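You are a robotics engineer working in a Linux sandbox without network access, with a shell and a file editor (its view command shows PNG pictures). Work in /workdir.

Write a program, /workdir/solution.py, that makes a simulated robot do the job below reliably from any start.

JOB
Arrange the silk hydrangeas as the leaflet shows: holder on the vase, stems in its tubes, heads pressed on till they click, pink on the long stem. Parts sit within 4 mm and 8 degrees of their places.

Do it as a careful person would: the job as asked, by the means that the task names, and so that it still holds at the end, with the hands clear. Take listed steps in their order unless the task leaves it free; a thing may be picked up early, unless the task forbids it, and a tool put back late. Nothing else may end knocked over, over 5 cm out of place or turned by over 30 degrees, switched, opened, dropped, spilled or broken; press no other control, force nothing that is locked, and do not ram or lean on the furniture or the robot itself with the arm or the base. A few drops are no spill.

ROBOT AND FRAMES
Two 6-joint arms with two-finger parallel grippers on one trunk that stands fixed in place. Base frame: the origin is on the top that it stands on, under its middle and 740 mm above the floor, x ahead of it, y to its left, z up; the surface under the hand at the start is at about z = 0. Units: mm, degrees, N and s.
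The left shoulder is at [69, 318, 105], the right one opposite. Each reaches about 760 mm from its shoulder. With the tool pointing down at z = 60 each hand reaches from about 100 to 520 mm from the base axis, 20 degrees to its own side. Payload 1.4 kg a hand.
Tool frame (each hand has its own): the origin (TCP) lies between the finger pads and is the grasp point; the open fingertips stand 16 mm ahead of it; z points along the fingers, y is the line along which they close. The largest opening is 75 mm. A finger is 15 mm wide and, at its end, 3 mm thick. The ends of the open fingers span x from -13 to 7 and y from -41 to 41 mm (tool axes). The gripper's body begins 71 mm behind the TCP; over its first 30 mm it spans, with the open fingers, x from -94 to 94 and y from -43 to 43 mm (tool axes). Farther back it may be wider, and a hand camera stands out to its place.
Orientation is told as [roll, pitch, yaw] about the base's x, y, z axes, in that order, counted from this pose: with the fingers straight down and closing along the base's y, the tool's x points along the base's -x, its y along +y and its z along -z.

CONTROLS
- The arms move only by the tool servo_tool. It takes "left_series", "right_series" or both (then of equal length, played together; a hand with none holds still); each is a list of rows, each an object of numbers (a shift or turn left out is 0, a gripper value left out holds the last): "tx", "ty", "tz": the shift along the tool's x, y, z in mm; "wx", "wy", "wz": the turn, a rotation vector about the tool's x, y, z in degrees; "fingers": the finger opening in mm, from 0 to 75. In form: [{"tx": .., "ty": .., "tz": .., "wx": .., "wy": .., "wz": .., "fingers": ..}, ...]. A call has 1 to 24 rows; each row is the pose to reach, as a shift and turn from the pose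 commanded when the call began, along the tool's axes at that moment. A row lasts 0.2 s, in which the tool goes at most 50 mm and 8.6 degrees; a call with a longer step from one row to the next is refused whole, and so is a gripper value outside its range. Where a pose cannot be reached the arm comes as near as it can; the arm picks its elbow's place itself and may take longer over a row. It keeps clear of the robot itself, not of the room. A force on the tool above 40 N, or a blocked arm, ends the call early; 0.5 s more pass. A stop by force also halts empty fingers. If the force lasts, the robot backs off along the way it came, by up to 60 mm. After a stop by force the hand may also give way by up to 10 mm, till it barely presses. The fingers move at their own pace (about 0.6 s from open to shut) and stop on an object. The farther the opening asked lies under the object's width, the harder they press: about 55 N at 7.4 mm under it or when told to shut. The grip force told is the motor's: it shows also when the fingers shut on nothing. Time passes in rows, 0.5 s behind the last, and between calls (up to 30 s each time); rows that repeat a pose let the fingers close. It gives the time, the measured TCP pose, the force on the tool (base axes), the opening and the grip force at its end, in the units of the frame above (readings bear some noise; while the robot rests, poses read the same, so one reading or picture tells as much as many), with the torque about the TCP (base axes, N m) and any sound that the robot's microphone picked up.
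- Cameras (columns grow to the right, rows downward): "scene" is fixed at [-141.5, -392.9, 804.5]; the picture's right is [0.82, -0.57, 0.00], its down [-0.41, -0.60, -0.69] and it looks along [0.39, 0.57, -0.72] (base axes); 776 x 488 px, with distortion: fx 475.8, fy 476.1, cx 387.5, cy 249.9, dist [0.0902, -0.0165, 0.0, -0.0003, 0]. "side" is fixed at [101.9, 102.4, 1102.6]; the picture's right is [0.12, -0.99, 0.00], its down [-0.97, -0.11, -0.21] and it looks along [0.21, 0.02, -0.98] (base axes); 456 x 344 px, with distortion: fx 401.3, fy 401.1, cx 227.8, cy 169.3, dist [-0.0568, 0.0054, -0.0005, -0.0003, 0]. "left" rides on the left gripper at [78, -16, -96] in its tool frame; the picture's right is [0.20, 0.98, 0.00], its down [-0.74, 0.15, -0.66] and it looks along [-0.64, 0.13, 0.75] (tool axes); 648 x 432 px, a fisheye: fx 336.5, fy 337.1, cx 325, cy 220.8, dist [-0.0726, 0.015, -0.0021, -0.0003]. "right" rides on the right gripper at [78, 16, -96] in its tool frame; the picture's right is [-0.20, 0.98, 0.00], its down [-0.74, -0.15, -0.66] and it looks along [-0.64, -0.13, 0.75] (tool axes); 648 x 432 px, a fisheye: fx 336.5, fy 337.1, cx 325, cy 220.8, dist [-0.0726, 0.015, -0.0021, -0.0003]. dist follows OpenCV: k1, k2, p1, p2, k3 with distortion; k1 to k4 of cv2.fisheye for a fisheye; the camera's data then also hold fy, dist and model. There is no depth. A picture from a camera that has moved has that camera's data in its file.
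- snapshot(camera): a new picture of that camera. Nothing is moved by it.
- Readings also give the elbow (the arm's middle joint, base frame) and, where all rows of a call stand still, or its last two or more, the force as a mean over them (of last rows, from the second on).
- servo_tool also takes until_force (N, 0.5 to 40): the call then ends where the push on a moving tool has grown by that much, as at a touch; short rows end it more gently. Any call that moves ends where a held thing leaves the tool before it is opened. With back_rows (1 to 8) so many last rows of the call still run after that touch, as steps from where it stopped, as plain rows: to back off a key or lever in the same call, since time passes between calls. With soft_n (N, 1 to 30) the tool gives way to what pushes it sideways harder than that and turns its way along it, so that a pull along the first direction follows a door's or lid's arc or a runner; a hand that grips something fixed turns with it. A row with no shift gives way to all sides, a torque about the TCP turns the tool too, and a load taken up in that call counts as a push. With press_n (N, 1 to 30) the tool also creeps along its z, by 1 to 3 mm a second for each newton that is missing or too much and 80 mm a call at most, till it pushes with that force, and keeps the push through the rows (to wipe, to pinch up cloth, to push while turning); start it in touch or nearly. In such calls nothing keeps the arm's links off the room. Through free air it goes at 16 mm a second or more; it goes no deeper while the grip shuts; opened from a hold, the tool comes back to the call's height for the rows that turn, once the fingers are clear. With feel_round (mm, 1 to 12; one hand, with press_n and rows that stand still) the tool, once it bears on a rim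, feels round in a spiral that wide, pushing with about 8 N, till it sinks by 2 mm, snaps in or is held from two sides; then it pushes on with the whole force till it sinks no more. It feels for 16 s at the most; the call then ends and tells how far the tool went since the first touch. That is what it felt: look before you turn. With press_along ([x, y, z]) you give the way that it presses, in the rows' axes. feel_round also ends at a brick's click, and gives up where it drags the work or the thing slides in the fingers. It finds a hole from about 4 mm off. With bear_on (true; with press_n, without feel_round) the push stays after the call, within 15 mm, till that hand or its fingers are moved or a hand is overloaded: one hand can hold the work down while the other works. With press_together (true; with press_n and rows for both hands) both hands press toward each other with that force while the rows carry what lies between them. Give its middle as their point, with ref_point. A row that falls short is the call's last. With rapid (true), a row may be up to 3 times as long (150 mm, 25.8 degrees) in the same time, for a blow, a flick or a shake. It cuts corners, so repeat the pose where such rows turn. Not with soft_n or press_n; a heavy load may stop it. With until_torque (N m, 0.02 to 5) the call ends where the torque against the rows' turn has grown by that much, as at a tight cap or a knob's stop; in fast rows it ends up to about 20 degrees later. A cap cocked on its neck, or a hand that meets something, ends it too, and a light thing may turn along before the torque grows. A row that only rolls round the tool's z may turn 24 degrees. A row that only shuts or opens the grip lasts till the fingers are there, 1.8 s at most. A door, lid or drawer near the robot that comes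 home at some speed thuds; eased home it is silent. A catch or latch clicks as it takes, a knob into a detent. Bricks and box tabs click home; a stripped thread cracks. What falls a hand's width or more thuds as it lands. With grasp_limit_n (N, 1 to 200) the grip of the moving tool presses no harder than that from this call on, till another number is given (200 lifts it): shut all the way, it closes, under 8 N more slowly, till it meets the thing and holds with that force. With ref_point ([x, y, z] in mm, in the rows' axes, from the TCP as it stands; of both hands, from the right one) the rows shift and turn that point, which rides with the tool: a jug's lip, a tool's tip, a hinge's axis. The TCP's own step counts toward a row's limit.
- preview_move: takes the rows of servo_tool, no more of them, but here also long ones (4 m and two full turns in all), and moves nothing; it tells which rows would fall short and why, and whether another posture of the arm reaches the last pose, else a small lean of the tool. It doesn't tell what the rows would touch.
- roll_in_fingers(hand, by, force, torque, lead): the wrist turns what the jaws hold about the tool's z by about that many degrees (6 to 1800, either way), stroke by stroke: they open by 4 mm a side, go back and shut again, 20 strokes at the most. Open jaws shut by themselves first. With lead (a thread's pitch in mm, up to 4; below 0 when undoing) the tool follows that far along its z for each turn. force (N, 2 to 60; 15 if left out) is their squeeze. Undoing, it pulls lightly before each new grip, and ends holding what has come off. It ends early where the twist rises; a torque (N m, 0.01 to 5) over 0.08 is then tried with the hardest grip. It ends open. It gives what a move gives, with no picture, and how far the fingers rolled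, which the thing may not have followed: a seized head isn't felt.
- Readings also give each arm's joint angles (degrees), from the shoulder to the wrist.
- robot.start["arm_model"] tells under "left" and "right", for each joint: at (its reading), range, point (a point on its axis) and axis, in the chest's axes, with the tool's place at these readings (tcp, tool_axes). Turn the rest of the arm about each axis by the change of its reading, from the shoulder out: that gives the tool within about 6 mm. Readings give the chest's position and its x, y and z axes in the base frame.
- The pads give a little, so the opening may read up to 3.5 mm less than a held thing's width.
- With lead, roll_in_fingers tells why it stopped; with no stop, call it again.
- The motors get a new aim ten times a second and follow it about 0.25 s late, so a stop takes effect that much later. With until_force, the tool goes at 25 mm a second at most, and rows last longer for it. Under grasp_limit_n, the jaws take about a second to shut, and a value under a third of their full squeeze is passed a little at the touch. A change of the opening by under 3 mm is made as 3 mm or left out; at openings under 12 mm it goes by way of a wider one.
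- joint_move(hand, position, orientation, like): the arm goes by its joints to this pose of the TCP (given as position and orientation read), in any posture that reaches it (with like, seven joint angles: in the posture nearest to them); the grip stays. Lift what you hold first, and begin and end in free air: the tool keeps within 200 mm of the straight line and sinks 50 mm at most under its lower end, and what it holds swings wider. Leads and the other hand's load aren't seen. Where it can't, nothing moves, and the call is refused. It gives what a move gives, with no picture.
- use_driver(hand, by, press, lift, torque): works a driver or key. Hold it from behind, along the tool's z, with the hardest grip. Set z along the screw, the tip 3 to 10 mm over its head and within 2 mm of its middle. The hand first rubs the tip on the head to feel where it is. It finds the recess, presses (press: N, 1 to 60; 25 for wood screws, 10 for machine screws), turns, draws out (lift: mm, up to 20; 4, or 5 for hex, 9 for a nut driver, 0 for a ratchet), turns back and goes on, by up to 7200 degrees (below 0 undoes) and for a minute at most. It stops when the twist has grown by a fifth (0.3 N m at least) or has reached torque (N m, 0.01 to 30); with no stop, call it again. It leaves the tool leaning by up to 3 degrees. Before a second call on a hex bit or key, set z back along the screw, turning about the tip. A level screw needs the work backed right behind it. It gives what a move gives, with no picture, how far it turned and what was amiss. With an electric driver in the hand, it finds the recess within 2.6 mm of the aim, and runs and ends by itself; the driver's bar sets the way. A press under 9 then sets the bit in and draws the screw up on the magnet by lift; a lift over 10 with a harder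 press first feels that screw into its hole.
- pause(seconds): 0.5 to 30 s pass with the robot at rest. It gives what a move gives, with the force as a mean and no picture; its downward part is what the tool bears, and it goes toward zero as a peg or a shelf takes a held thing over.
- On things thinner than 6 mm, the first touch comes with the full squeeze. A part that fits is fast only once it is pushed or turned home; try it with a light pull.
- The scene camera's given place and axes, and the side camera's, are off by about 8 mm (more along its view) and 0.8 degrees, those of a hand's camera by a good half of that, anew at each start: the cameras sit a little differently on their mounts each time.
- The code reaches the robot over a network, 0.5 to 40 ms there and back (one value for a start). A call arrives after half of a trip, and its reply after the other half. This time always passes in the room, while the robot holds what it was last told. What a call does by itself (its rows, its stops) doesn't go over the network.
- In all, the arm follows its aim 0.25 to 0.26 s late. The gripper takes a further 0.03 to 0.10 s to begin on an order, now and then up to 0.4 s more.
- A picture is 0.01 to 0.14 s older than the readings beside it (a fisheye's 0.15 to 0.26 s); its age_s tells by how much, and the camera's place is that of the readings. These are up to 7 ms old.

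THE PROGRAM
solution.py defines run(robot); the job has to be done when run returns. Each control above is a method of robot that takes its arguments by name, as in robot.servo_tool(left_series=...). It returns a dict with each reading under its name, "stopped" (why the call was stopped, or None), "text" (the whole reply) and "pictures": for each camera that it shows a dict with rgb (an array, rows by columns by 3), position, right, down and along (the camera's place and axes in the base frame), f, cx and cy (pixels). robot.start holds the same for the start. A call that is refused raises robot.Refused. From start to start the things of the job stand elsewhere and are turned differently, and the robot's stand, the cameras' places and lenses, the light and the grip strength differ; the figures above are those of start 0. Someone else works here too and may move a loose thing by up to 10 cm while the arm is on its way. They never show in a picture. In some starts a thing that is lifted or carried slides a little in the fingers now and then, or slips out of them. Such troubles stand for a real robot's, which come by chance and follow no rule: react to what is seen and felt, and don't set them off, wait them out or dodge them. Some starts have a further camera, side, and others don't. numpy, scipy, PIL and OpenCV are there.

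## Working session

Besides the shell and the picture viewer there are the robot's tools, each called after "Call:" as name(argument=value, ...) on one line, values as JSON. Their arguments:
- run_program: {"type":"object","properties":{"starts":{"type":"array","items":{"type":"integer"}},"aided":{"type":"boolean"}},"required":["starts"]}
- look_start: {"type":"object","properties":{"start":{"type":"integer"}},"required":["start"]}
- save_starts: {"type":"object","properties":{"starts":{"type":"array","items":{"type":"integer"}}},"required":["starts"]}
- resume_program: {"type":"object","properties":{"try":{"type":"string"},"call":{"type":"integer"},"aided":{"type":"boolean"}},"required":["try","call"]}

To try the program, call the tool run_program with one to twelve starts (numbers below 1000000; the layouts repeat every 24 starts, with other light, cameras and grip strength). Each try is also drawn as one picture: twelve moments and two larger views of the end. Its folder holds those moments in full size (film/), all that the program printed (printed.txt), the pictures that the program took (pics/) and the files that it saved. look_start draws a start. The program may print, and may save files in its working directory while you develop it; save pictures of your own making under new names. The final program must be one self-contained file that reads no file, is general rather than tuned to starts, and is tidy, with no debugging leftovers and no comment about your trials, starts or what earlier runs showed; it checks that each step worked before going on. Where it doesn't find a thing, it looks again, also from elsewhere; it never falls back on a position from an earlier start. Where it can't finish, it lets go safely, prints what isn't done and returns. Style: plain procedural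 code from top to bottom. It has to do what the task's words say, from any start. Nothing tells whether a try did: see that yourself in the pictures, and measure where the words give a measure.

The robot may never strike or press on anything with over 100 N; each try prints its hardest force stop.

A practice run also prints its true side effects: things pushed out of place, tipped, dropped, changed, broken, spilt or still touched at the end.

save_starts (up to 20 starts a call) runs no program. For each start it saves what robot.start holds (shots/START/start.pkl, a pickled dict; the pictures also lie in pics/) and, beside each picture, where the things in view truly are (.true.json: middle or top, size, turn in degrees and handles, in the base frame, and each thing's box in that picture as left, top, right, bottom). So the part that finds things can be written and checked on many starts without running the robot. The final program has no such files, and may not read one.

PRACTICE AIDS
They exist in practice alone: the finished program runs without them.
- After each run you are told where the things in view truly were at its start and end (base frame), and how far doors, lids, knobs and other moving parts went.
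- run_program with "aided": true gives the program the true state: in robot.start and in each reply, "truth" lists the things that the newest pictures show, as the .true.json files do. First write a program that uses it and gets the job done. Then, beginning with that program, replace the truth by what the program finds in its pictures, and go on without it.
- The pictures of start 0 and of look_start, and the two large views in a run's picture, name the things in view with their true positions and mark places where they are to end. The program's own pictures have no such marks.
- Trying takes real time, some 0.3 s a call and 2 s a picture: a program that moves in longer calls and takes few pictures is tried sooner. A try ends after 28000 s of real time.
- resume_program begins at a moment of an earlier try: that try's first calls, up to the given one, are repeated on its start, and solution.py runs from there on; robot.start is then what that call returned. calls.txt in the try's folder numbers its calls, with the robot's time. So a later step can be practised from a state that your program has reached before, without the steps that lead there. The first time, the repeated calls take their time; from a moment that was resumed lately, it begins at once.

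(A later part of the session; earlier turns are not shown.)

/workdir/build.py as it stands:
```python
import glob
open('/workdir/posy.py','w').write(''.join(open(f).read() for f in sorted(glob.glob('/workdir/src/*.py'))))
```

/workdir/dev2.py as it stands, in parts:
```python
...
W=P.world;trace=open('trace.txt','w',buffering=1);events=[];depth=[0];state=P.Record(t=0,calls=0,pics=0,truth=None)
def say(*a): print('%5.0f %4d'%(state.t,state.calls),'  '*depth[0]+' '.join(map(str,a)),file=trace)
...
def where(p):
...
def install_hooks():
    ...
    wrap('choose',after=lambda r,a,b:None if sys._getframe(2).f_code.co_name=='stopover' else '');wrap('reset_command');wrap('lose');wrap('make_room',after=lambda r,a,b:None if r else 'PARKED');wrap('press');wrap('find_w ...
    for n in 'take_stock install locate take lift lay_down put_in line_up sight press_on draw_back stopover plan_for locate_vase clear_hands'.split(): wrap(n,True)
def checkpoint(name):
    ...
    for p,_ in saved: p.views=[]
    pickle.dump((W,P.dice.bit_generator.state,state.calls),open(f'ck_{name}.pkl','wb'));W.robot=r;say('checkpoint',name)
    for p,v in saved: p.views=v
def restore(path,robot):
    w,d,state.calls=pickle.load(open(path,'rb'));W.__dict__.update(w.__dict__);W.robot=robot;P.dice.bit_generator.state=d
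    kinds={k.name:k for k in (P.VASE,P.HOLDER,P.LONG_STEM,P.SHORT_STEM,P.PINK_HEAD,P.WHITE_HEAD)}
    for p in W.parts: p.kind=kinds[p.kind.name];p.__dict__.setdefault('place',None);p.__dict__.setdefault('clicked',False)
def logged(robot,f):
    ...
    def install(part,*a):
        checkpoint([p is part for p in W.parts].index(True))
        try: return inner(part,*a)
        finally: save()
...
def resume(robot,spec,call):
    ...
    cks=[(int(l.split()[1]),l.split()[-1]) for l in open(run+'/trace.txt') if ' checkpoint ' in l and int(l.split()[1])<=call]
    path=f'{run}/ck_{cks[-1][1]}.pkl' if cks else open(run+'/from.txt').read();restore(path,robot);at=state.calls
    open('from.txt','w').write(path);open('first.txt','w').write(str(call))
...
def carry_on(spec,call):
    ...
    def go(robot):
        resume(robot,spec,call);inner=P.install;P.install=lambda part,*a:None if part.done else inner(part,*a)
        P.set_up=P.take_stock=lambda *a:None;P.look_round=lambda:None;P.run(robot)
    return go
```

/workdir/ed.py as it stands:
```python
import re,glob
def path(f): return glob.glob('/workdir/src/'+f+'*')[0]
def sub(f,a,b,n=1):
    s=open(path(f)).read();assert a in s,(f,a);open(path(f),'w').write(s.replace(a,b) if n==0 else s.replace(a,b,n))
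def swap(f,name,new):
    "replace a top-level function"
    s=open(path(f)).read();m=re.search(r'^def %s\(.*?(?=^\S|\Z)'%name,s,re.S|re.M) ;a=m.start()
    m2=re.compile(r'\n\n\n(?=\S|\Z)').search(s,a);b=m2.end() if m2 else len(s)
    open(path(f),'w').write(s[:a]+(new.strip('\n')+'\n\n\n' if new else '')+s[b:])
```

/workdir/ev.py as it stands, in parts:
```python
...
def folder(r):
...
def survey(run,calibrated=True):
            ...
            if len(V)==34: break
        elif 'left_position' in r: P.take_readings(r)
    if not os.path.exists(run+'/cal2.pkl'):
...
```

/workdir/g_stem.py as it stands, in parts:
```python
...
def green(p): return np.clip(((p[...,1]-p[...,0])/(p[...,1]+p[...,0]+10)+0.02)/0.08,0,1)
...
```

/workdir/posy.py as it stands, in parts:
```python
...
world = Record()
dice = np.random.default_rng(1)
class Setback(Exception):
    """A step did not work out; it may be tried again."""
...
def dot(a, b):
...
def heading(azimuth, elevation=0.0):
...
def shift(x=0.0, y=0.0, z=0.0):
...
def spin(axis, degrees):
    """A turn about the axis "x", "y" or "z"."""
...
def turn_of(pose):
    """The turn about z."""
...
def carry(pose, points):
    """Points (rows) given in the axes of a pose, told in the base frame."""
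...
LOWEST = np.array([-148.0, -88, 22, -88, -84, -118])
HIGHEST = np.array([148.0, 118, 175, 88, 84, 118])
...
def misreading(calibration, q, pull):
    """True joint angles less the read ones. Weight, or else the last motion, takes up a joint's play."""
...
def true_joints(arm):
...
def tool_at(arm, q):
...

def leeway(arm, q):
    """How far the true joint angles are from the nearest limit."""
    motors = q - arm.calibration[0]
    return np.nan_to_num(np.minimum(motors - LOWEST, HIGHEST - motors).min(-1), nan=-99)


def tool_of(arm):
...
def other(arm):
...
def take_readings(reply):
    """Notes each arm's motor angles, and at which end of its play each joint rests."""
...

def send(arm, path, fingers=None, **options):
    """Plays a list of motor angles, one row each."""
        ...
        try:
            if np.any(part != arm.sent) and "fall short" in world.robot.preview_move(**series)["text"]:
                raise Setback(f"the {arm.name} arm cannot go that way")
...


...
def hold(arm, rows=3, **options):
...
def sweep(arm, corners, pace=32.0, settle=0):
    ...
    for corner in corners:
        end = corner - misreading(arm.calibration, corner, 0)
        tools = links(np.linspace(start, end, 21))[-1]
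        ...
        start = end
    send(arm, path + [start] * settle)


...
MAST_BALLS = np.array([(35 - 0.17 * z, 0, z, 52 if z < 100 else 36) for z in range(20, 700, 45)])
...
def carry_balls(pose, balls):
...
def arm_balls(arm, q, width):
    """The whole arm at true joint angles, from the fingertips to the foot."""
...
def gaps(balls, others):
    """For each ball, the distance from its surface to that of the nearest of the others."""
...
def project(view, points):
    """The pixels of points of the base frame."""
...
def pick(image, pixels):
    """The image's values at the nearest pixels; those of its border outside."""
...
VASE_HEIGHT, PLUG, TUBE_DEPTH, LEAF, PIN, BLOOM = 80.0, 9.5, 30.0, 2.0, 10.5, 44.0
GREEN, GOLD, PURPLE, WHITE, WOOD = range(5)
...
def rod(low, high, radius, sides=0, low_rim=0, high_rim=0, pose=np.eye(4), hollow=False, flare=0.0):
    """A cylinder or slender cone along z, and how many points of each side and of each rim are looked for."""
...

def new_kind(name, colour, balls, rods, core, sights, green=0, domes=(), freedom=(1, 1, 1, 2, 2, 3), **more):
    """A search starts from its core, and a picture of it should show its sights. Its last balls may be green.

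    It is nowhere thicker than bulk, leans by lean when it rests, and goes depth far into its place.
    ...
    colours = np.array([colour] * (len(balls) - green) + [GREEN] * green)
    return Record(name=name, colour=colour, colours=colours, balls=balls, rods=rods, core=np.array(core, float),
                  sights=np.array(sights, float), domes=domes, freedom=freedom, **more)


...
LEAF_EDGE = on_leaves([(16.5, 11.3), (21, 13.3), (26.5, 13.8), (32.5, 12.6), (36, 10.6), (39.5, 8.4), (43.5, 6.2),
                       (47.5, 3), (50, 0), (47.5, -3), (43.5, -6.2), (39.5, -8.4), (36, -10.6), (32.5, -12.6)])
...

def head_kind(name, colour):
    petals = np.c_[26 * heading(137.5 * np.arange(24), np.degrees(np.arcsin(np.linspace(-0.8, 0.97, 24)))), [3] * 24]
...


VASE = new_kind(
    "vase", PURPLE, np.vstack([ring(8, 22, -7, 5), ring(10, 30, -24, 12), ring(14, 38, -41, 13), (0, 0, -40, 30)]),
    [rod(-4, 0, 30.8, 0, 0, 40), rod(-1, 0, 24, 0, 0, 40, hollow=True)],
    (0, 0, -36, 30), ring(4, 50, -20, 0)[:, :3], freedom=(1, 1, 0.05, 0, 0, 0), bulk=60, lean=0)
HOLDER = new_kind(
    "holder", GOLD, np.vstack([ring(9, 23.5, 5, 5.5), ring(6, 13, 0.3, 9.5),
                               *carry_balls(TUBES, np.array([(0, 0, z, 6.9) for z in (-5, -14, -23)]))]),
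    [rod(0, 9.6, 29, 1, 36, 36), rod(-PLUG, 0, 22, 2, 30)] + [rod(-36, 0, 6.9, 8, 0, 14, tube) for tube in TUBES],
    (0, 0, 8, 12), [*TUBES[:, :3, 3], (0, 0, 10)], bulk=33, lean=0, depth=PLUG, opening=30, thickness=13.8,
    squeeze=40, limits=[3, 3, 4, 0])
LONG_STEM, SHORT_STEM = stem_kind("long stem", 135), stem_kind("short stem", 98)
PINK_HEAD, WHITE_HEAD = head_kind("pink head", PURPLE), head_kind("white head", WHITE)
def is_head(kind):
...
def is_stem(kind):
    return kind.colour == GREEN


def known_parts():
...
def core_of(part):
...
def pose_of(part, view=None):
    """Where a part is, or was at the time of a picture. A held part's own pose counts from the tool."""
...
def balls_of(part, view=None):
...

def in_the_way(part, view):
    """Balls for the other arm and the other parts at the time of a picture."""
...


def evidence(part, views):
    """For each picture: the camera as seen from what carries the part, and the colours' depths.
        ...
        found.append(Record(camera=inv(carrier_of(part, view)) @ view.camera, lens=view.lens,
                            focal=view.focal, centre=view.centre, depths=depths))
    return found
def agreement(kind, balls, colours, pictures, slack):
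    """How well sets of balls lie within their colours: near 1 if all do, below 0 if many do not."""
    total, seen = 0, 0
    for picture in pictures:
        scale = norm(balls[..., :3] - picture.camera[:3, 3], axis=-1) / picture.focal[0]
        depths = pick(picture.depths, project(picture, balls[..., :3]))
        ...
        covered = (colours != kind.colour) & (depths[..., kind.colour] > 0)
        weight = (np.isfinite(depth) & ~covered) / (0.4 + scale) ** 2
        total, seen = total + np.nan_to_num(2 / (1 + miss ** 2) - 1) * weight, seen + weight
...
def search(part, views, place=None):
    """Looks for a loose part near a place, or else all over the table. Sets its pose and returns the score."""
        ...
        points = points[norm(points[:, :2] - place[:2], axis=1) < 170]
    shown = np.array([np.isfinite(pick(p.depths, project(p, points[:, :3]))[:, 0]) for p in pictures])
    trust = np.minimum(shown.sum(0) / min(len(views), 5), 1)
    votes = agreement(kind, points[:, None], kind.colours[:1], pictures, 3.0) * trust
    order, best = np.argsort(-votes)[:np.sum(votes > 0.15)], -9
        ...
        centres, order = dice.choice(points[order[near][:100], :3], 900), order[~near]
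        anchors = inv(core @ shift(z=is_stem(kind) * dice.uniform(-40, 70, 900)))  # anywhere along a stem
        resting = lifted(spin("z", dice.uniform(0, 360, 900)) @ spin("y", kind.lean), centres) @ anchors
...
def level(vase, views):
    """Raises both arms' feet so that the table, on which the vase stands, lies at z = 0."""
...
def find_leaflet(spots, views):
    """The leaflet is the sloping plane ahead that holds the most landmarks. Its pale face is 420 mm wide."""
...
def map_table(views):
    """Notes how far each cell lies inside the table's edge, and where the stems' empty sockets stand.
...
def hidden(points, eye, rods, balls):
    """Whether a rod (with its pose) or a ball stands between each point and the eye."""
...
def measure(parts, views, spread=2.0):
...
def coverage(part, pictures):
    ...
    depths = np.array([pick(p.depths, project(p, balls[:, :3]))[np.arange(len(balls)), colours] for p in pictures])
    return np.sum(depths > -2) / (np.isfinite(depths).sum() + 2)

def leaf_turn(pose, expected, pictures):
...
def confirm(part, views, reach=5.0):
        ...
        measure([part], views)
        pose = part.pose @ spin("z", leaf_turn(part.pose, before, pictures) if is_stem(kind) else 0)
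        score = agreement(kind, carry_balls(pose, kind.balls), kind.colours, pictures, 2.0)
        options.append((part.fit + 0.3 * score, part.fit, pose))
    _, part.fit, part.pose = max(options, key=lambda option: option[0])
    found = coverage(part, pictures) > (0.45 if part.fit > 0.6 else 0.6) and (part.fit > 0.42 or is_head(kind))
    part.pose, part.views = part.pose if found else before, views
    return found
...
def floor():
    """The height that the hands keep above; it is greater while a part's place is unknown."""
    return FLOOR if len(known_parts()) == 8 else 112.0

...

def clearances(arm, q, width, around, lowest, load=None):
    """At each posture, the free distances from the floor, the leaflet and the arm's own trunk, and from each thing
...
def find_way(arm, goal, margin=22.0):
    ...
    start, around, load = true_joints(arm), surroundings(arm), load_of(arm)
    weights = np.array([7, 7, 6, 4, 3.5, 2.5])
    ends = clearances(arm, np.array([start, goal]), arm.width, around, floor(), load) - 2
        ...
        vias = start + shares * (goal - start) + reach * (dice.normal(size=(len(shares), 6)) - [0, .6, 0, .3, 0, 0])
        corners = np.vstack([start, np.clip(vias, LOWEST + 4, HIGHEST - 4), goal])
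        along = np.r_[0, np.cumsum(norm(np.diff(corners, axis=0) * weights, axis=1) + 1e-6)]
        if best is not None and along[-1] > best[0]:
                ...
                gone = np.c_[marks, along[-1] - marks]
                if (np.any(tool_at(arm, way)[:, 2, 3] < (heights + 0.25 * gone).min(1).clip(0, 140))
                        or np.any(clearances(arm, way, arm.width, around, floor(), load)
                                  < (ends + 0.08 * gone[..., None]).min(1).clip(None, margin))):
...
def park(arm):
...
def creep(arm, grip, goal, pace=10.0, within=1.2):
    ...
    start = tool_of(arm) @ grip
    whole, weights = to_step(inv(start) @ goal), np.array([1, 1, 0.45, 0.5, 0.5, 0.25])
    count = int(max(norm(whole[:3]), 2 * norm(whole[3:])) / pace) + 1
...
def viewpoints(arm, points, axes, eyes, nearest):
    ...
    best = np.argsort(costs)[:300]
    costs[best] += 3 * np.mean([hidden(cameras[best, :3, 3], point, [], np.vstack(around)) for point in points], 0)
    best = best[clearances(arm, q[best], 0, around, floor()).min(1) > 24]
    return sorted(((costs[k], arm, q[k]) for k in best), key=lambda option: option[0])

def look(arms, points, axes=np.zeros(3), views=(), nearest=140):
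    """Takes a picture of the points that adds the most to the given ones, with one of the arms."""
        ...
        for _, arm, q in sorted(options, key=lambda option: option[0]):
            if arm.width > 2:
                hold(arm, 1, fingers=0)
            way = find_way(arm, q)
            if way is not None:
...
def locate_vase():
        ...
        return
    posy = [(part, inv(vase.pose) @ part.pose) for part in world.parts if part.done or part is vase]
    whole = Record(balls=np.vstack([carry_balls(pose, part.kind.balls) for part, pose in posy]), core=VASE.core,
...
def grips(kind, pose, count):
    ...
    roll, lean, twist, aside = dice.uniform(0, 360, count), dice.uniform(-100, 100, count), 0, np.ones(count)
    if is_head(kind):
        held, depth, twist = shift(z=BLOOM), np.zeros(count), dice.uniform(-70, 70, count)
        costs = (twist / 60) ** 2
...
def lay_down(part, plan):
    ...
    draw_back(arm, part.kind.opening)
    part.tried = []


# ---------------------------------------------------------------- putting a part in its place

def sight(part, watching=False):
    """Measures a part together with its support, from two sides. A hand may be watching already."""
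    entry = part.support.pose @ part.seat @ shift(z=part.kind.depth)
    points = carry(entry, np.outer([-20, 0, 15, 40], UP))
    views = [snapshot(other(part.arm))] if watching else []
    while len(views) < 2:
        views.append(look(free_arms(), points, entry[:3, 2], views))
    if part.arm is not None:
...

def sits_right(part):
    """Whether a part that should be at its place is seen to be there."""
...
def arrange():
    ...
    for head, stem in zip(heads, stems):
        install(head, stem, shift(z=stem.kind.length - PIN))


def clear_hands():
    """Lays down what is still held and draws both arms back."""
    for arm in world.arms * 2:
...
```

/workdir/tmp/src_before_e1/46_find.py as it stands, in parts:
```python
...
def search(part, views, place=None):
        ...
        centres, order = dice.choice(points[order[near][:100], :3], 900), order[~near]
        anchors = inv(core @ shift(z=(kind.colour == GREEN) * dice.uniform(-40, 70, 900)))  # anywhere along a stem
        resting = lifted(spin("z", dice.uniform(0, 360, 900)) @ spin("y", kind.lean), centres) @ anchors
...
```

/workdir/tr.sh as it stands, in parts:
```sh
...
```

View /workdir/tmp/a.png

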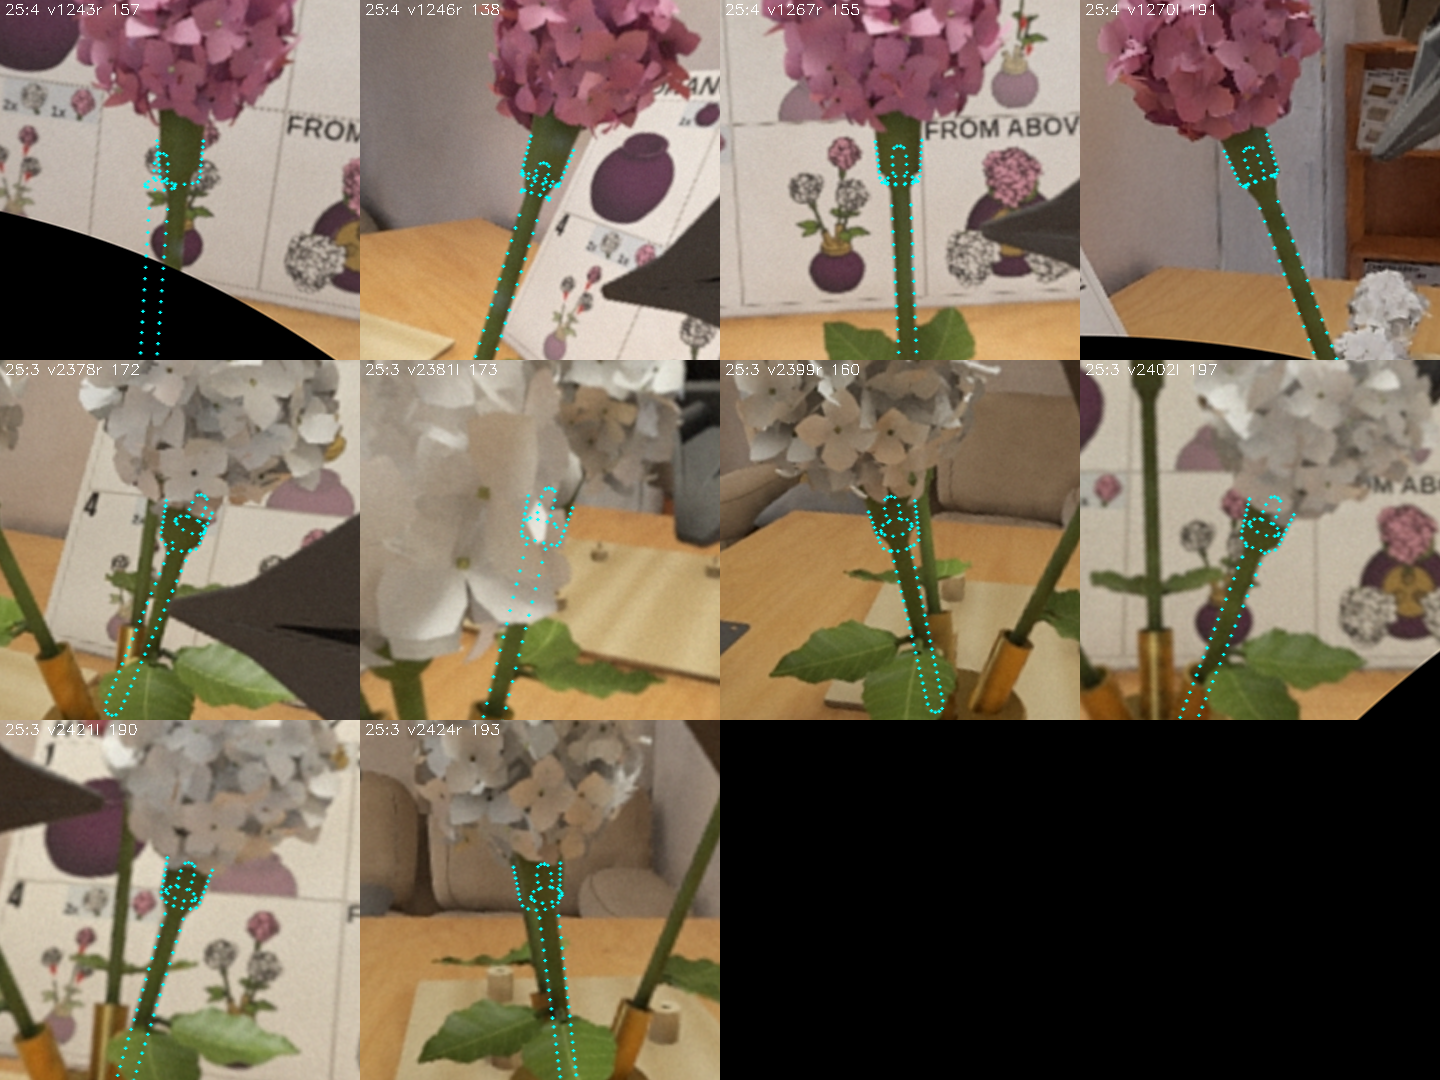

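```bash
cd /workdir; ./tr.sh 25:10 1535 1600 200; for s in 1 3 4 5 10 17 20; do echo "== $s: $(grep -E 'plan_for ->|lay_down <|stopover ->|checkpoint' runs/025_start$s/trace.txt | sed -E 's/ +/ /g; s/^ ?[0-9]+ ([0-9]+) checkpoint/|\1 ck/; s/^ ?[0-9]+ [0-9]+ //; s/plan_for -> plan\(//; s/ grip.*//; s/lay_down <.*/LAY/; s/stopover -> plan\(/stop:/; s/ cost//' | tr '\n' ' ')"; done; grep -c "NO WAY" runs/025_*/trace.txt
```

```text
1539 confirm <white 4> [v1534r v1539r] -> True (fit 0.78 cov 0.95) => [427.5 -246. 20.] az 70 tilt 0.0 moved [-1.8 -0. 0.3 -0. 0. 0.] 
1539 plan_for <white 4>
1539 choose <white 4> -> plan(left cost 2.2 grip [34.5 3.1 25.8 -45.8 -120.1 28.7]) 
1539 plan_for -> plan(left cost 2.2 grip [34.5 3.1 25.8 -45.8 -120.1 28.7]) 
1539 take <white 4> plan(left cost 2.2 grip [34.5 3.1 25.8 -45.8 -120.1 28.7])
1544 locate_vase
1554 confirm <holder 1> [v1549l v1554r] 8 -> True (fit 0.43 cov 0.87) => [405. 184.4 80.] az -174 tilt 3.0 moved [1.3 -2. 0.1 -3. 0.7 -1.2] 
1554 locate <white 4>
1561 confirm <white 4> [v1558r v1561r] -> True (fit 0.82 cov 0.91) => [427.5 -246.7 20.] az 101 tilt 0.0 moved [0. -0.7 -0.1 -0. -0. 0.] 
1561 misfit <white 4> -> [393.7 300.5 20.3 0.] 
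1561 locate <white 4>
1564 find_way left [-62.4 38.4 85.8 9.8 0.4 87.4] NO WAY (2s)
1564 find_way left [-45.6 58.1 35. 41.2 26.8 -4.] NO WAY (4s)
1567 confirm <white 4> [v1564r v1567r] -> True (fit 0.78 cov 0.93) => [427.7 -245.8 19.3] az 84 tilt 0.0 moved [0.2 0.8 -0.7 0. 0. -0.] 
1567 plan_for <white 4>
1567 choose <white 4> -> plan(left cost 2.6 grip [34. -6.6 25.9 -93.6 -91.6 38.2]) 
1567 plan_for -> plan(left cost 2.6 grip [34. -6.6 25.9 -93.6 -91.6 38.2]) 
1567 take <white 4> plan(left cost 2.6 grip [34. -6.6 25.9 -93.6 -91.6 38.2])
1569 find_way left [-49.7 45.5 61.9 22.7 24.3 30.4] NO WAY (3s)
1571 locate_vase
1579 confirm <holder 1> [v1574l v1579r] 8 -> True (fit 0.71 cov 0.83) => [403.4 183. 79.8] az 125 tilt 0.4 moved [-0.6 2. -0.1 2.7 -0.6 -0.4] 
1579 locate <white 4>
1592 confirm <white 4> [v1583r v1592l] -> True (fit 0.73 cov 0.95) => [429.1 -247.1 22.4] az -109 tilt 0.0 moved [1.5 -1.3 3.1 0. -0. -0.] 
1592 misfit <white 4> -> [394.8 298.6 20.3 0.] 
1592 locate <white 4>
1598 confirm <white 4> [v1595l v1598r] -> True (fit 0.71 cov 0.95) => [427.9 -247.3 23.2] az -146 tilt 0.0 moved [-1.2 -0.2 0.8 0. -0. 0.] 
1598 plan_for <white 4>
1598 choose <white 4> -> plan(left cost 2.7 grip [27.9 21.1 25.7 6. -130. 36.9]) 
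1598 plan_for -> plan(left cost 2.7 grip [27.9 21.1 25.7 6. -130. 36.9]) 
1598 take <white 4> plan(left cost 2.7 grip [27.9 21.1 25.7 6. -130. 36.9])
== 1: |166 ck 1 left 1.4 |305 ck 7 left 1.6 |469 ck 5 left 3.6 |672 ck 6 stop:right 1.8 right 1.8 right 1.8 |980 ck 7 right 1.9 |1145 ck 5 |1160 ck 6 |1171 ck 2 right 2.7 |1419 ck 3 right 1.7 |1576 ck 4 right 2.0 
== 3: |167 ck 1 left 1.4 |293 ck 5 left 4.3 right 1.7 |602 ck 6 stop:left 3.3 left 3.3 right 1.6 right 1.6 |1054 ck 7 stop:left 1.7 left 1.7 right 1.9 right 1.7 right 1.7 |1664 ck 5 |1677 ck 6 |1691 ck 7 |1704 ck 2 left 2.7 |1883 ck 3 left 2.1 |2170 ck 4 right 1.7 
== 4: |166 ck 1 right 1.5 |307 ck 5 left 2.4 left 1.7 |702 ck 6 left 4.0 |857 ck 7 right 3.4 |1036 ck 5 |1047 ck 6 |1061 ck 7 |1075 ck 2 right 2.6 |1270 ck 3 right 1.7 |1414 ck 4 right 2.0 
== 5: |172 ck 1 left 1.3 |295 ck 5 left 1.7 |449 ck 6 left 1.8 |595 ck 7 stop:left 4.0 left 4.0 right 1.8 |923 ck 5 |957 ck 6 |972 ck 7 right 1.7 |1123 ck 2 left 2.8 |1361 ck 3 right 1.7 |1492 ck 4 right 2.0 
== 10: |165 ck 1 left 1.3 |276 ck 7 left 1.7 |434 ck 5 left 2.1 |605 ck 6 left 8.2 left 1.9 |902 ck 7 left 2.0 |1044 ck 5 right 1.7 |1198 ck 6 |1211 ck 2 left 2.9 |1372 ck 3 left 1.9 |1527 ck 4 left 2.2 left 2.6 left 2.7 
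== 17: |166 ck 1 left 1.3 |291 ck 5 left 1.9 |432 ck 6 left 3.0 |606 ck 7 stop:right 6.1 right 6.1 stop:right 2.1 LAY right 2.2 right 1.8 right 1.8 |1163 ck 5 |1178 ck 6 right 1.8 right 1.8 |1482 ck 7 |1497 ck 2 left 2.6 |1685 ck 3 left 1.9 |1862 ck 4 left 1.8 
== 20: |182 ck 1 left 1.3 |315 ck 5 left 1.7 |462 ck 6 left 3.7 right 1.7 |732 ck 7 left 2.6 |873 ck 5 |914 ck 6 |928 ck 7 |943 ck 2 left 2.7 |1154 ck 3 right 1.7 |1304 ck 4 left 1.9 
runs/025_start1/trace.txt:2
runs/025_start10/trace.txt:4
runs/025_start17/trace.txt:1
runs/025_start18/trace.txt:0
runs/025_start20/trace.txt:1
runs/025_start3/trace.txt:1
runs/025_start4/trace.txt:0
runs/025_start5/trace.txt:2
```

```bash
cd /workdir; cat > tmp/e3.py <<'E'
from ed import *
swap('20','leeway','''def leeway(arm, q):
    """How far the true joint angles are from the nearest limit, or from bringing the hand over the turret's axis."""
    motors, pitches = q - arm.calibration[0], np.radians(np.cumsum(q[..., 1:4], -1))
    out = np.sin(pitches) @ [264, 245, 74] - 60 * np.cos(pitches[..., 1]) + 20
    return np.nan_to_num(np.minimum(np.minimum(motors - LOWEST, HIGHEST - motors).min(-1), out / 4 - 10), nan=-99)
''')
sub('20','end = corner - misreading(arm.calibration, corner, 0)','end = np.clip(corner - misreading(arm.calibration, corner, 0), LOWEST, HIGHEST)')
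sub('50','''        corners = np.vstack([start, np.clip(vias, LOWEST + 4, HIGHEST - 4), goal])
''','''        corners = np.vstack([start, np.clip(vias, LOWEST + 4 + offset, HIGHEST - 4 + offset), goal])
''')
sub('50','weights = np.array([7, 7, 6, 4, 3.5, 2.5])','weights, offset = np.array([7, 7, 6, 4, 3.5, 2.5]), arm.calibration[0]')
sub('50','''                if (np.any(tool_at(arm, way)[:, 2, 3] < (heights + 0.25 * gone).min(1).clip(0, 140))
''','''                if (leeway(arm, way).min() < min(leeway(arm, way[[0, -1]]).min(), 3) - 1
                        or np.any(tool_at(arm, way)[:, 2, 3] < (heights + 0.25 * gone).min(1).clip(0, 140))
''')
sub('50','''    return FLOOR if len(known_parts()) == 8 else 112.0''','''    return FLOOR if sum(part.pose is not None or part.clicked for part in world.parts) == 8 else 112.0''')
sub('50','''def clearances(''','''def behind_leaflet(points, eyes):
    """Whether the leaflet's face stands between points and eyes."""
    across, _, normal, middle = world.leaflet.pose[:3].T
    near, far = (dot(end - middle, normal)[..., None] for end in (eyes, points))
    cut = eyes + (points - eyes) * near / (near - far + 1e-9)
    within = (abs(dot(cut - middle, across)) < world.leaflet.half_width) & (cut[..., 2] < world.leaflet.top)
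    return within & (near * far < 0)[..., 0]


def clearances(''')
sub('50','0.5, 0.5, 0.25])','0.5, 0.5, 0.35])')
sub('46','''                            focal=view.focal, centre=view.centre, depths=depths))''','''                            focal=view.focal, centre=view.centre, depths=depths, loose=part.arm is None))''')
sub('46','''    total, seen = 0, 0
    for picture in pictures:
''','''    total, seen, middles = 0, 0, balls[..., :3].mean(-2, keepdims=True)
    for picture in pictures:
''')
sub('46','''        weight = (np.isfinite''','''        covered |= picture.loose and behind_leaflet(middles, picture.camera[:3, 3])
        weight = (np.isfinite''')
sub('46','''    shown = np.array([np.isfinite(pick(p.depths, project(p, points[:, :3]))[:, 0]) for p in pictures])
''','''    shown = np.array([np.isfinite(pick(p.depths, project(p, points[:, :3]))[:, 0])
                      & ~behind_leaflet(points[:, :3], p.camera[:3, 3]) for p in pictures])
''')
sub('46','is_stem(kind) * dice','(kind.colour == GREEN) * dice')
sub('46','return np.sum(depths > -2) / (np.isfinite(depths).sum() + 2)','return (np.sum(depths > -2) + 1) / (np.isfinite(depths).sum() + 2)')
sub('46','''        pose = part.pose @ spin("z", leaf_turn(part.pose, before, pictures) if is_stem(kind) else 0)
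        score = agreement(kind, carry_balls(pose, kind.balls), kind.colours, pictures, 2.0)
        options.append((part.fit + 0.3 * score, part.fit, pose))
''','''        pose = part.pose @ spin("z", leaf_turn(part.pose, before, pictures) if is_stem(kind) else 0)
        if is_head(kind):  # it is round, so it keeps the turn that it was given
            pose = pose @ spin("z", -turn_of(inv(before) @ pose))
        score = agreement(kind, carry_balls(pose, kind.balls), kind.colours, pictures, 2.0)
        options.append((part.fit + 0.3 * score - 0.03 * len(options), part.fit, pose))
''')
swap('46','in_the_way','''def broadened(balls):
    """A leaf is thin, but it hides as much as larger balls would."""
    return np.where(balls[:, 3:] == LEAF, balls + [0, 0, 0, 4.5], balls)


def in_the_way(part, view):
    """Balls for the other arm and the other parts at the time of a picture."""
    state = view.states[other(view.arm).name]
    return broadened(np.vstack([arm_balls(other(view.arm), state.joints, state.width), MAST_BALLS]
                               + [balls_of(p, view) for p in known_parts() if p is not part]))
''')
sub('65','''    costs[best] += 3 * np.mean([hidden(cameras[best, :3, 3], point, [], np.vstack(around)) for point in points], 0)
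''','''    eyes, screens = cameras[best, :3, 3], broadened(np.vstack(around)) * [1, 1, 1, 1.15]
    costs[best] += 3 * np.mean([hidden(eyes, point, [], screens) | behind_leaflet(point, eyes) for point in points], 0)
''')
sub('65','''def look(arms''','''def shut_fingers(arm):
    """Shuts an empty hand, but not while a part may lie between its fingers."""
    if arm.width > 2:
        if gaps(arm_balls(arm, true_joints(arm), 0), np.vstack(surroundings(arm)[3:])).min() < 2:
            park(arm)
        hold(arm, 1, fingers=0)


def look(arms''')
sub('65','''            if arm.width > 2:
                hold(arm, 1, fingers=0)
            way''','''            shut_fingers(arm)
            way''')
sub('65','for part in world.parts if part.done or part is vase]','for part in known_parts() if part.done or part is vase]')
# flowers
sub('45','''def new_kind(name, colour, balls, rods, core, sights, green=0, domes=(), freedom=(1, 1, 1, 2, 2, 3), **more):
    """A search starts from its core, and a picture of it should show its sights. Its last balls may be green.
''','''def new_kind(name, colour, balls, rods, core, sights, green=0, **more):
    """A search starts from its core, and a picture of it should show its sights. Its last balls may be green.
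''')
sub('45','''    return Record(name=name, colour=colour, colours=colours, balls=balls, rods=rods, core=np.array(core, float),
                  sights=np.array(sights, float), domes=domes, freedom=freedom, **more)
''','''    usual = dict(domes=(), freedom=(1, 1, 1, 2, 2, 3), length=0, bloom=0, lean=0)
    return Record(name=name, colour=colour, colours=colours, balls=balls, rods=rods, core=np.array(core, float),
                  sights=np.array(sights, float), **(usual | more))
''')
swap('45','head_kind','''def socket_at(height):
    return rod(height, height + 13, 6, 7, 14, flare=0.08)


def head_kind(name, colour):
    petals = np.c_[26 * heading(137.5 * np.arange(24), np.degrees(np.arcsin(np.linspace(-0.8, 0.97, 24)))), [3] * 24]
    balls = np.vstack([(0, 0, BLOOM, 27), petals + [0, 0, BLOOM, 0], [(0, 0, z, 5.5) for z in (4, 8, 12)]])
    return new_kind(name, colour, balls, [socket_at(0)], (0, 0, BLOOM, 22), [(0, 0, 4), (0, 0, 75)], green=3,
                    bloom=BLOOM, bulk=33, depth=PIN, opening=75, thickness=55, squeeze=30)


def flower_kind(stem, head):
    """A head that has clicked on is one with its stem."""
    neck = stem.length - PIN
    balls = np.vstack([head.balls + [0, 0, neck, 0], stem.balls])
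    return new_kind(head.name.replace("head", "flower"), head.colour, balls, [stem.rods[0], socket_at(neck)],
                    head.core + [0, 0, neck, 0], stem.sights, green=3 + len(stem.balls), length=stem.length,
                    bloom=neck + BLOOM, bulk=head.bulk, lean=75, depth=stem.depth, opening=head.opening,
                    thickness=head.thickness, squeeze=head.squeeze, limits=[3.5, 3.5, 7, 5.5])
''')
sub('45','bulk=60, lean=0)','bulk=60)')
sub('45','bulk=33, lean=0, depth=PLUG','bulk=33, depth=PLUG')
sub('45','return kind.colour == GREEN','return kind.length > 0')
sub('70','''    if is_head(kind):
        held, depth, twist = shift(z=BLOOM)''','''    if kind.bloom:
        held, depth, twist = shift(z=kind.bloom)''')
sub('80','''    part.tried = []
    if part.clicked:
        part.pose = goal @ spin("z", turn_of(inv(goal) @ part.pose))
''','''    part.tried = []


def twist(stem):
    """Turns a gripped stem in its tube until its leaves point outward."""
    try:
        see_in_hand(stem)
        pose = pose_of(stem)
        creep(stem.arm, stem.pose, pose @ spin("z", -turn_of(inv(stem.support.pose @ stem.seat) @ pose)), 5, 0.7)
    finally:
        draw_back(stem.arm, stem.kind.opening)
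''')
swap('90','sits_right','''def in_place(part, limits=(20, 20, 180, 180)):
    return part.arm is None and part.pose is not None and np.all(misfit(part) <= limits)


def sits_right(part):
    """Whether a part that should be at its place is seen to be there."""
    if not in_place(part):
        return False
    sight(part)
    if is_stem(part.kind):  # its turn shows best from above
        view = look(free_arms(), carry(part.pose, LEAF_EDGE[::4]), 1.4 * part.pose[:3, :2], part.views)
        part.pose = part.pose @ spin("z", leaf_turn(part.pose, part.pose, evidence(part, part.views + [view])))
    return in_place(part, part.kind.limits)
''')
swap('90','install','''def work_at(part):
    """One go at bringing a part to its place, from wherever it is."""
    if part.arm is not None:
        deliver(part)
    elif is_stem(part.kind) and in_place(part, [*part.kind.limits[:3], 20]):
        take(part, plan_for(part))
        twist(part)
    else:
        take(part, plan_for(part))
        lift(part)
        deliver(part)


def install(part, support, seat):
    """Works at one part until it is seen to sit in its place, or until a head has clicked on."""
    part.support, part.seat, part.done, upset = support, seat, False, False
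    for _ in range(12):
        try:
            take_breath()
            if part.clicked:
                support.kind, part.pose, part.done = flower_kind(support.kind, part.kind), None, True
                return
            if upset:
                locate_vase()
            if part.arm is None and (upset or not in_place(part)):
                locate(part)
            upset = False
            part.done = not is_head(part.kind) and sits_right(part)
            if part.done:
                return
            work_at(part)
        except Setback as setback:
            print(f"Trying again: {setback}.")
            upset = True
    raise Setback(f"the {part.kind.name} does not get into its place")
''')
sub('90','''        install(head, stem, shift(z=stem.kind.length - PIN))
''','''        install(head, stem, shift(z=stem.kind.length - PIN))
        install(stem, holder, stem.seat)
    for stem in stems[:2]:
        install(stem, holder, stem.seat)
''')
E
cp -r src tmp/src_before_e3; PYTHONPATH=/workdir python tmp/e3.py && python build.py && sed -n '/^def put_in/,/^def twist/p' posy.py
```

```text
def put_in(part, plan):
    """A head is pressed on. The others are let go just short of their place, and settle into it."""
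    arm, kind = part.arm, part.kind
    q = joints_for(arm, stations(part.pose, plan.goal, kind.depth + APPROACH))
    park(other(arm))
    travel(arm, q[2])
    make_room(arm, q)
    above = tool_of(arm)
    try:
        goal = line_up(part, inv(part.support.pose @ part.seat) @ plan.goal)
        left = creep(arm, part.pose, goal @ shift(z=8 if is_stem(kind) else 4), 3, 0.9)
        if left[2] > 0.4 * kind.depth:
            raise Setback(f"the {kind.name} does not go in")
        if is_head(kind):
            press_on(part)
    except Setback:
        if not part.clicked:
            creep(arm, part.pose, pose_of(part) @ shift(z=(inv(pose_of(part)) @ above @ part.pose)[2, 3]), 6, 2)
            raise
    draw_back(arm, kind.opening)
    part.tried = []


def twist(stem):
```

```bash
cd /workdir; cat > tmp/e4.py <<'E'
from ed import *
sub('90','range(12)','range(14)')
sub('20','def send(arm, path, fingers=None, **options):','def send(arm, path, fingers=None, preview=False, **options):')
sub('20','if np.any(part != arm.sent) and "fall short"','if preview and "fall short"')
sub('20','send(arm, path + [start] * settle)','send(arm, path + [start] * settle, preview=True)')
E
PYTHONPATH=/workdir python tmp/e4.py && python build.py
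python - <<'E'
s=open('/workdir/dev2.py').read()
s=s.replace("pickle.dump((W,P.dice.bit_generator.state,state.calls),open(f'ck_{name}.pkl','wb'))","pickle.dump((W,P.dice.bit_generator.state,state.calls),open(f'ck_{state.calls}.pkl','wb'))")
s=s.replace("""    kinds={k.name:k for k in (P.VASE,P.HOLDER,P.LONG_STEM,P.SHORT_STEM,P.PINK_HEAD,P.WHITE_HEAD)}
""","""    import ev;kinds=ev.KIND
""")
s=s.replace("""        checkpoint([p is part for p in W.parts].index(True))
""","""        W.count=getattr(W,'count',0);checkpoint([p is part for p in W.parts].index(True));W.count+=1
""")
s=s.replace("ck_{cks[-1][1]}.pkl","ck_{cks[-1][0]}.pkl")
s=s.replace("""inner=P.install;P.install=lambda part,*a:None if part.done else inner(part,*a)
""","""inner=P.install;skip=[W.count]
        def install(*a):
            if skip[0]: skip[0]-=1
            else: inner(*a)
        P.install=install;lv=P.locate_vase;P.locate_vase=lambda:None if skip[0] else lv()
""")
s=s.replace("stopover plan_for","stopover plan_for twist")
s+='''
def with_drops(plan):
    "practice only: opens the fingers part way along a carry; plan maps a part's index to the share of the way"
    inner=P.follow
    def follow(arm,way,settle=4):
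        k=None if arm.held is None else [p is arm.held for p in W.parts].index(True)
        if k not in plan: return inner(arm,way,settle)
        q=P.true_joints(arm);share=plan.pop(k);inner(arm,[q+share*(way[0]-q)],0);say('DROP',k,P.core_of(arm.held))
        P.hold(arm,2,fingers=75);P.hold(arm,1,fingers=0);raise P.Setback('dropped on purpose')
    P.follow=follow
def start_number(): return int(os.getcwd().split('start')[-1].split('_')[0]) if 'start' in os.getcwd() else -1
'''
open('/workdir/dev2.py','w').write(s)
s=open('/workdir/ev.py').read()
s=s.replace("P.PINK_HEAD,P.WHITE_HEAD)}","P.PINK_HEAD,P.WHITE_HEAD,P.flower_kind(P.LONG_STEM,P.PINK_HEAD),P.flower_kind(P.SHORT_STEM,P.WHITE_HEAD))}")
open('/workdir/ev.py','w').write(s)
E
cat > solution.py <<'E'
import sys,os;sys.path.insert(0,'/workdir')
import dev2,posy
def run(robot):
    print(os.getcwd())
    y=robot.start['truth']
    vase=[t['centre'][:2] for t in y if t['name']=='posy vase']
    if vase and abs(vase[0][0]-351)+abs(vase[0][1]-186)<3: dev2.with_drops({1:.1,5:.4,3:.3})
    if vase and abs(vase[0][0]-349)+abs(vase[0][1]-178)<3: dev2.with_drops({6:.1,7:.7,2:.1})
    dev2.logged(robot,posy.run)
E
cat > t39.py <<'E'
"offline: search in the survey of a run"
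import ev,posy as P,numpy as np,sys,time
from posy import *
np.set_printoptions(precision=1,suppress=True,linewidth=200)
for spec in sys.argv[1:]:
    run=ev.folder(spec);V,spots=ev.survey(run);find_leaflet(spots,V);map_table(V);t=time.time();out=[]
    for kind in (VASE, HOLDER, PINK_HEAD, WHITE_HEAD, WHITE_HEAD, SHORT_STEM, SHORT_STEM, SHORT_STEM):
        part = Record(kind=kind, pose=None, place=None, arm=None, clicked=False, done=False);world.parts.append(part)
        s=search(part,V);out.append('%.2f %s'%(s,None if part.pose is None else core_of(part).round()))
        if s<.28: part.pose=None
        elif kind is VASE: measure([part], showing(part.pose[:3, 3], V), 3);level(part,V)
    print(spec,' | '.join(out),'%.0fs'%(time.time()-t))
E
python - <<'E'
import re
s=open('/workdir/ev.py').read()
s=s.replace("        elif 'left_position' in r: P.take_readings(r)","        elif 'left_position' in r: P.take_readings(r)")
E
python t39.py 25:18 25:17 2>&1 | tail
```

```text
25:18 0.89 [332. -70.  39.] | 0.46 [ 132. -418.   26.] | 0.69 [ 215. -420.   67.] | 0.66 [ 334. -293.   62.] | 0.47 [ 334. -415.   64.] | 0.70 [300. 215.  11.] | 0.66 [143. 127.  29.] | 0.46 [514. 151.  29.] 18s
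25:17 0.84 [367. 182.  40.] | 0.41 [234. -90.  25.] | 0.69 [ 274. -170.   62.] | 0.61 [ 395. -157.   63.] | 0.54 [377. -30.  65.] | 0.85 [417. 518.  38.] | 0.70 [163. 542.  34.] | 0.72 [173. 323.  34.] 11s
```

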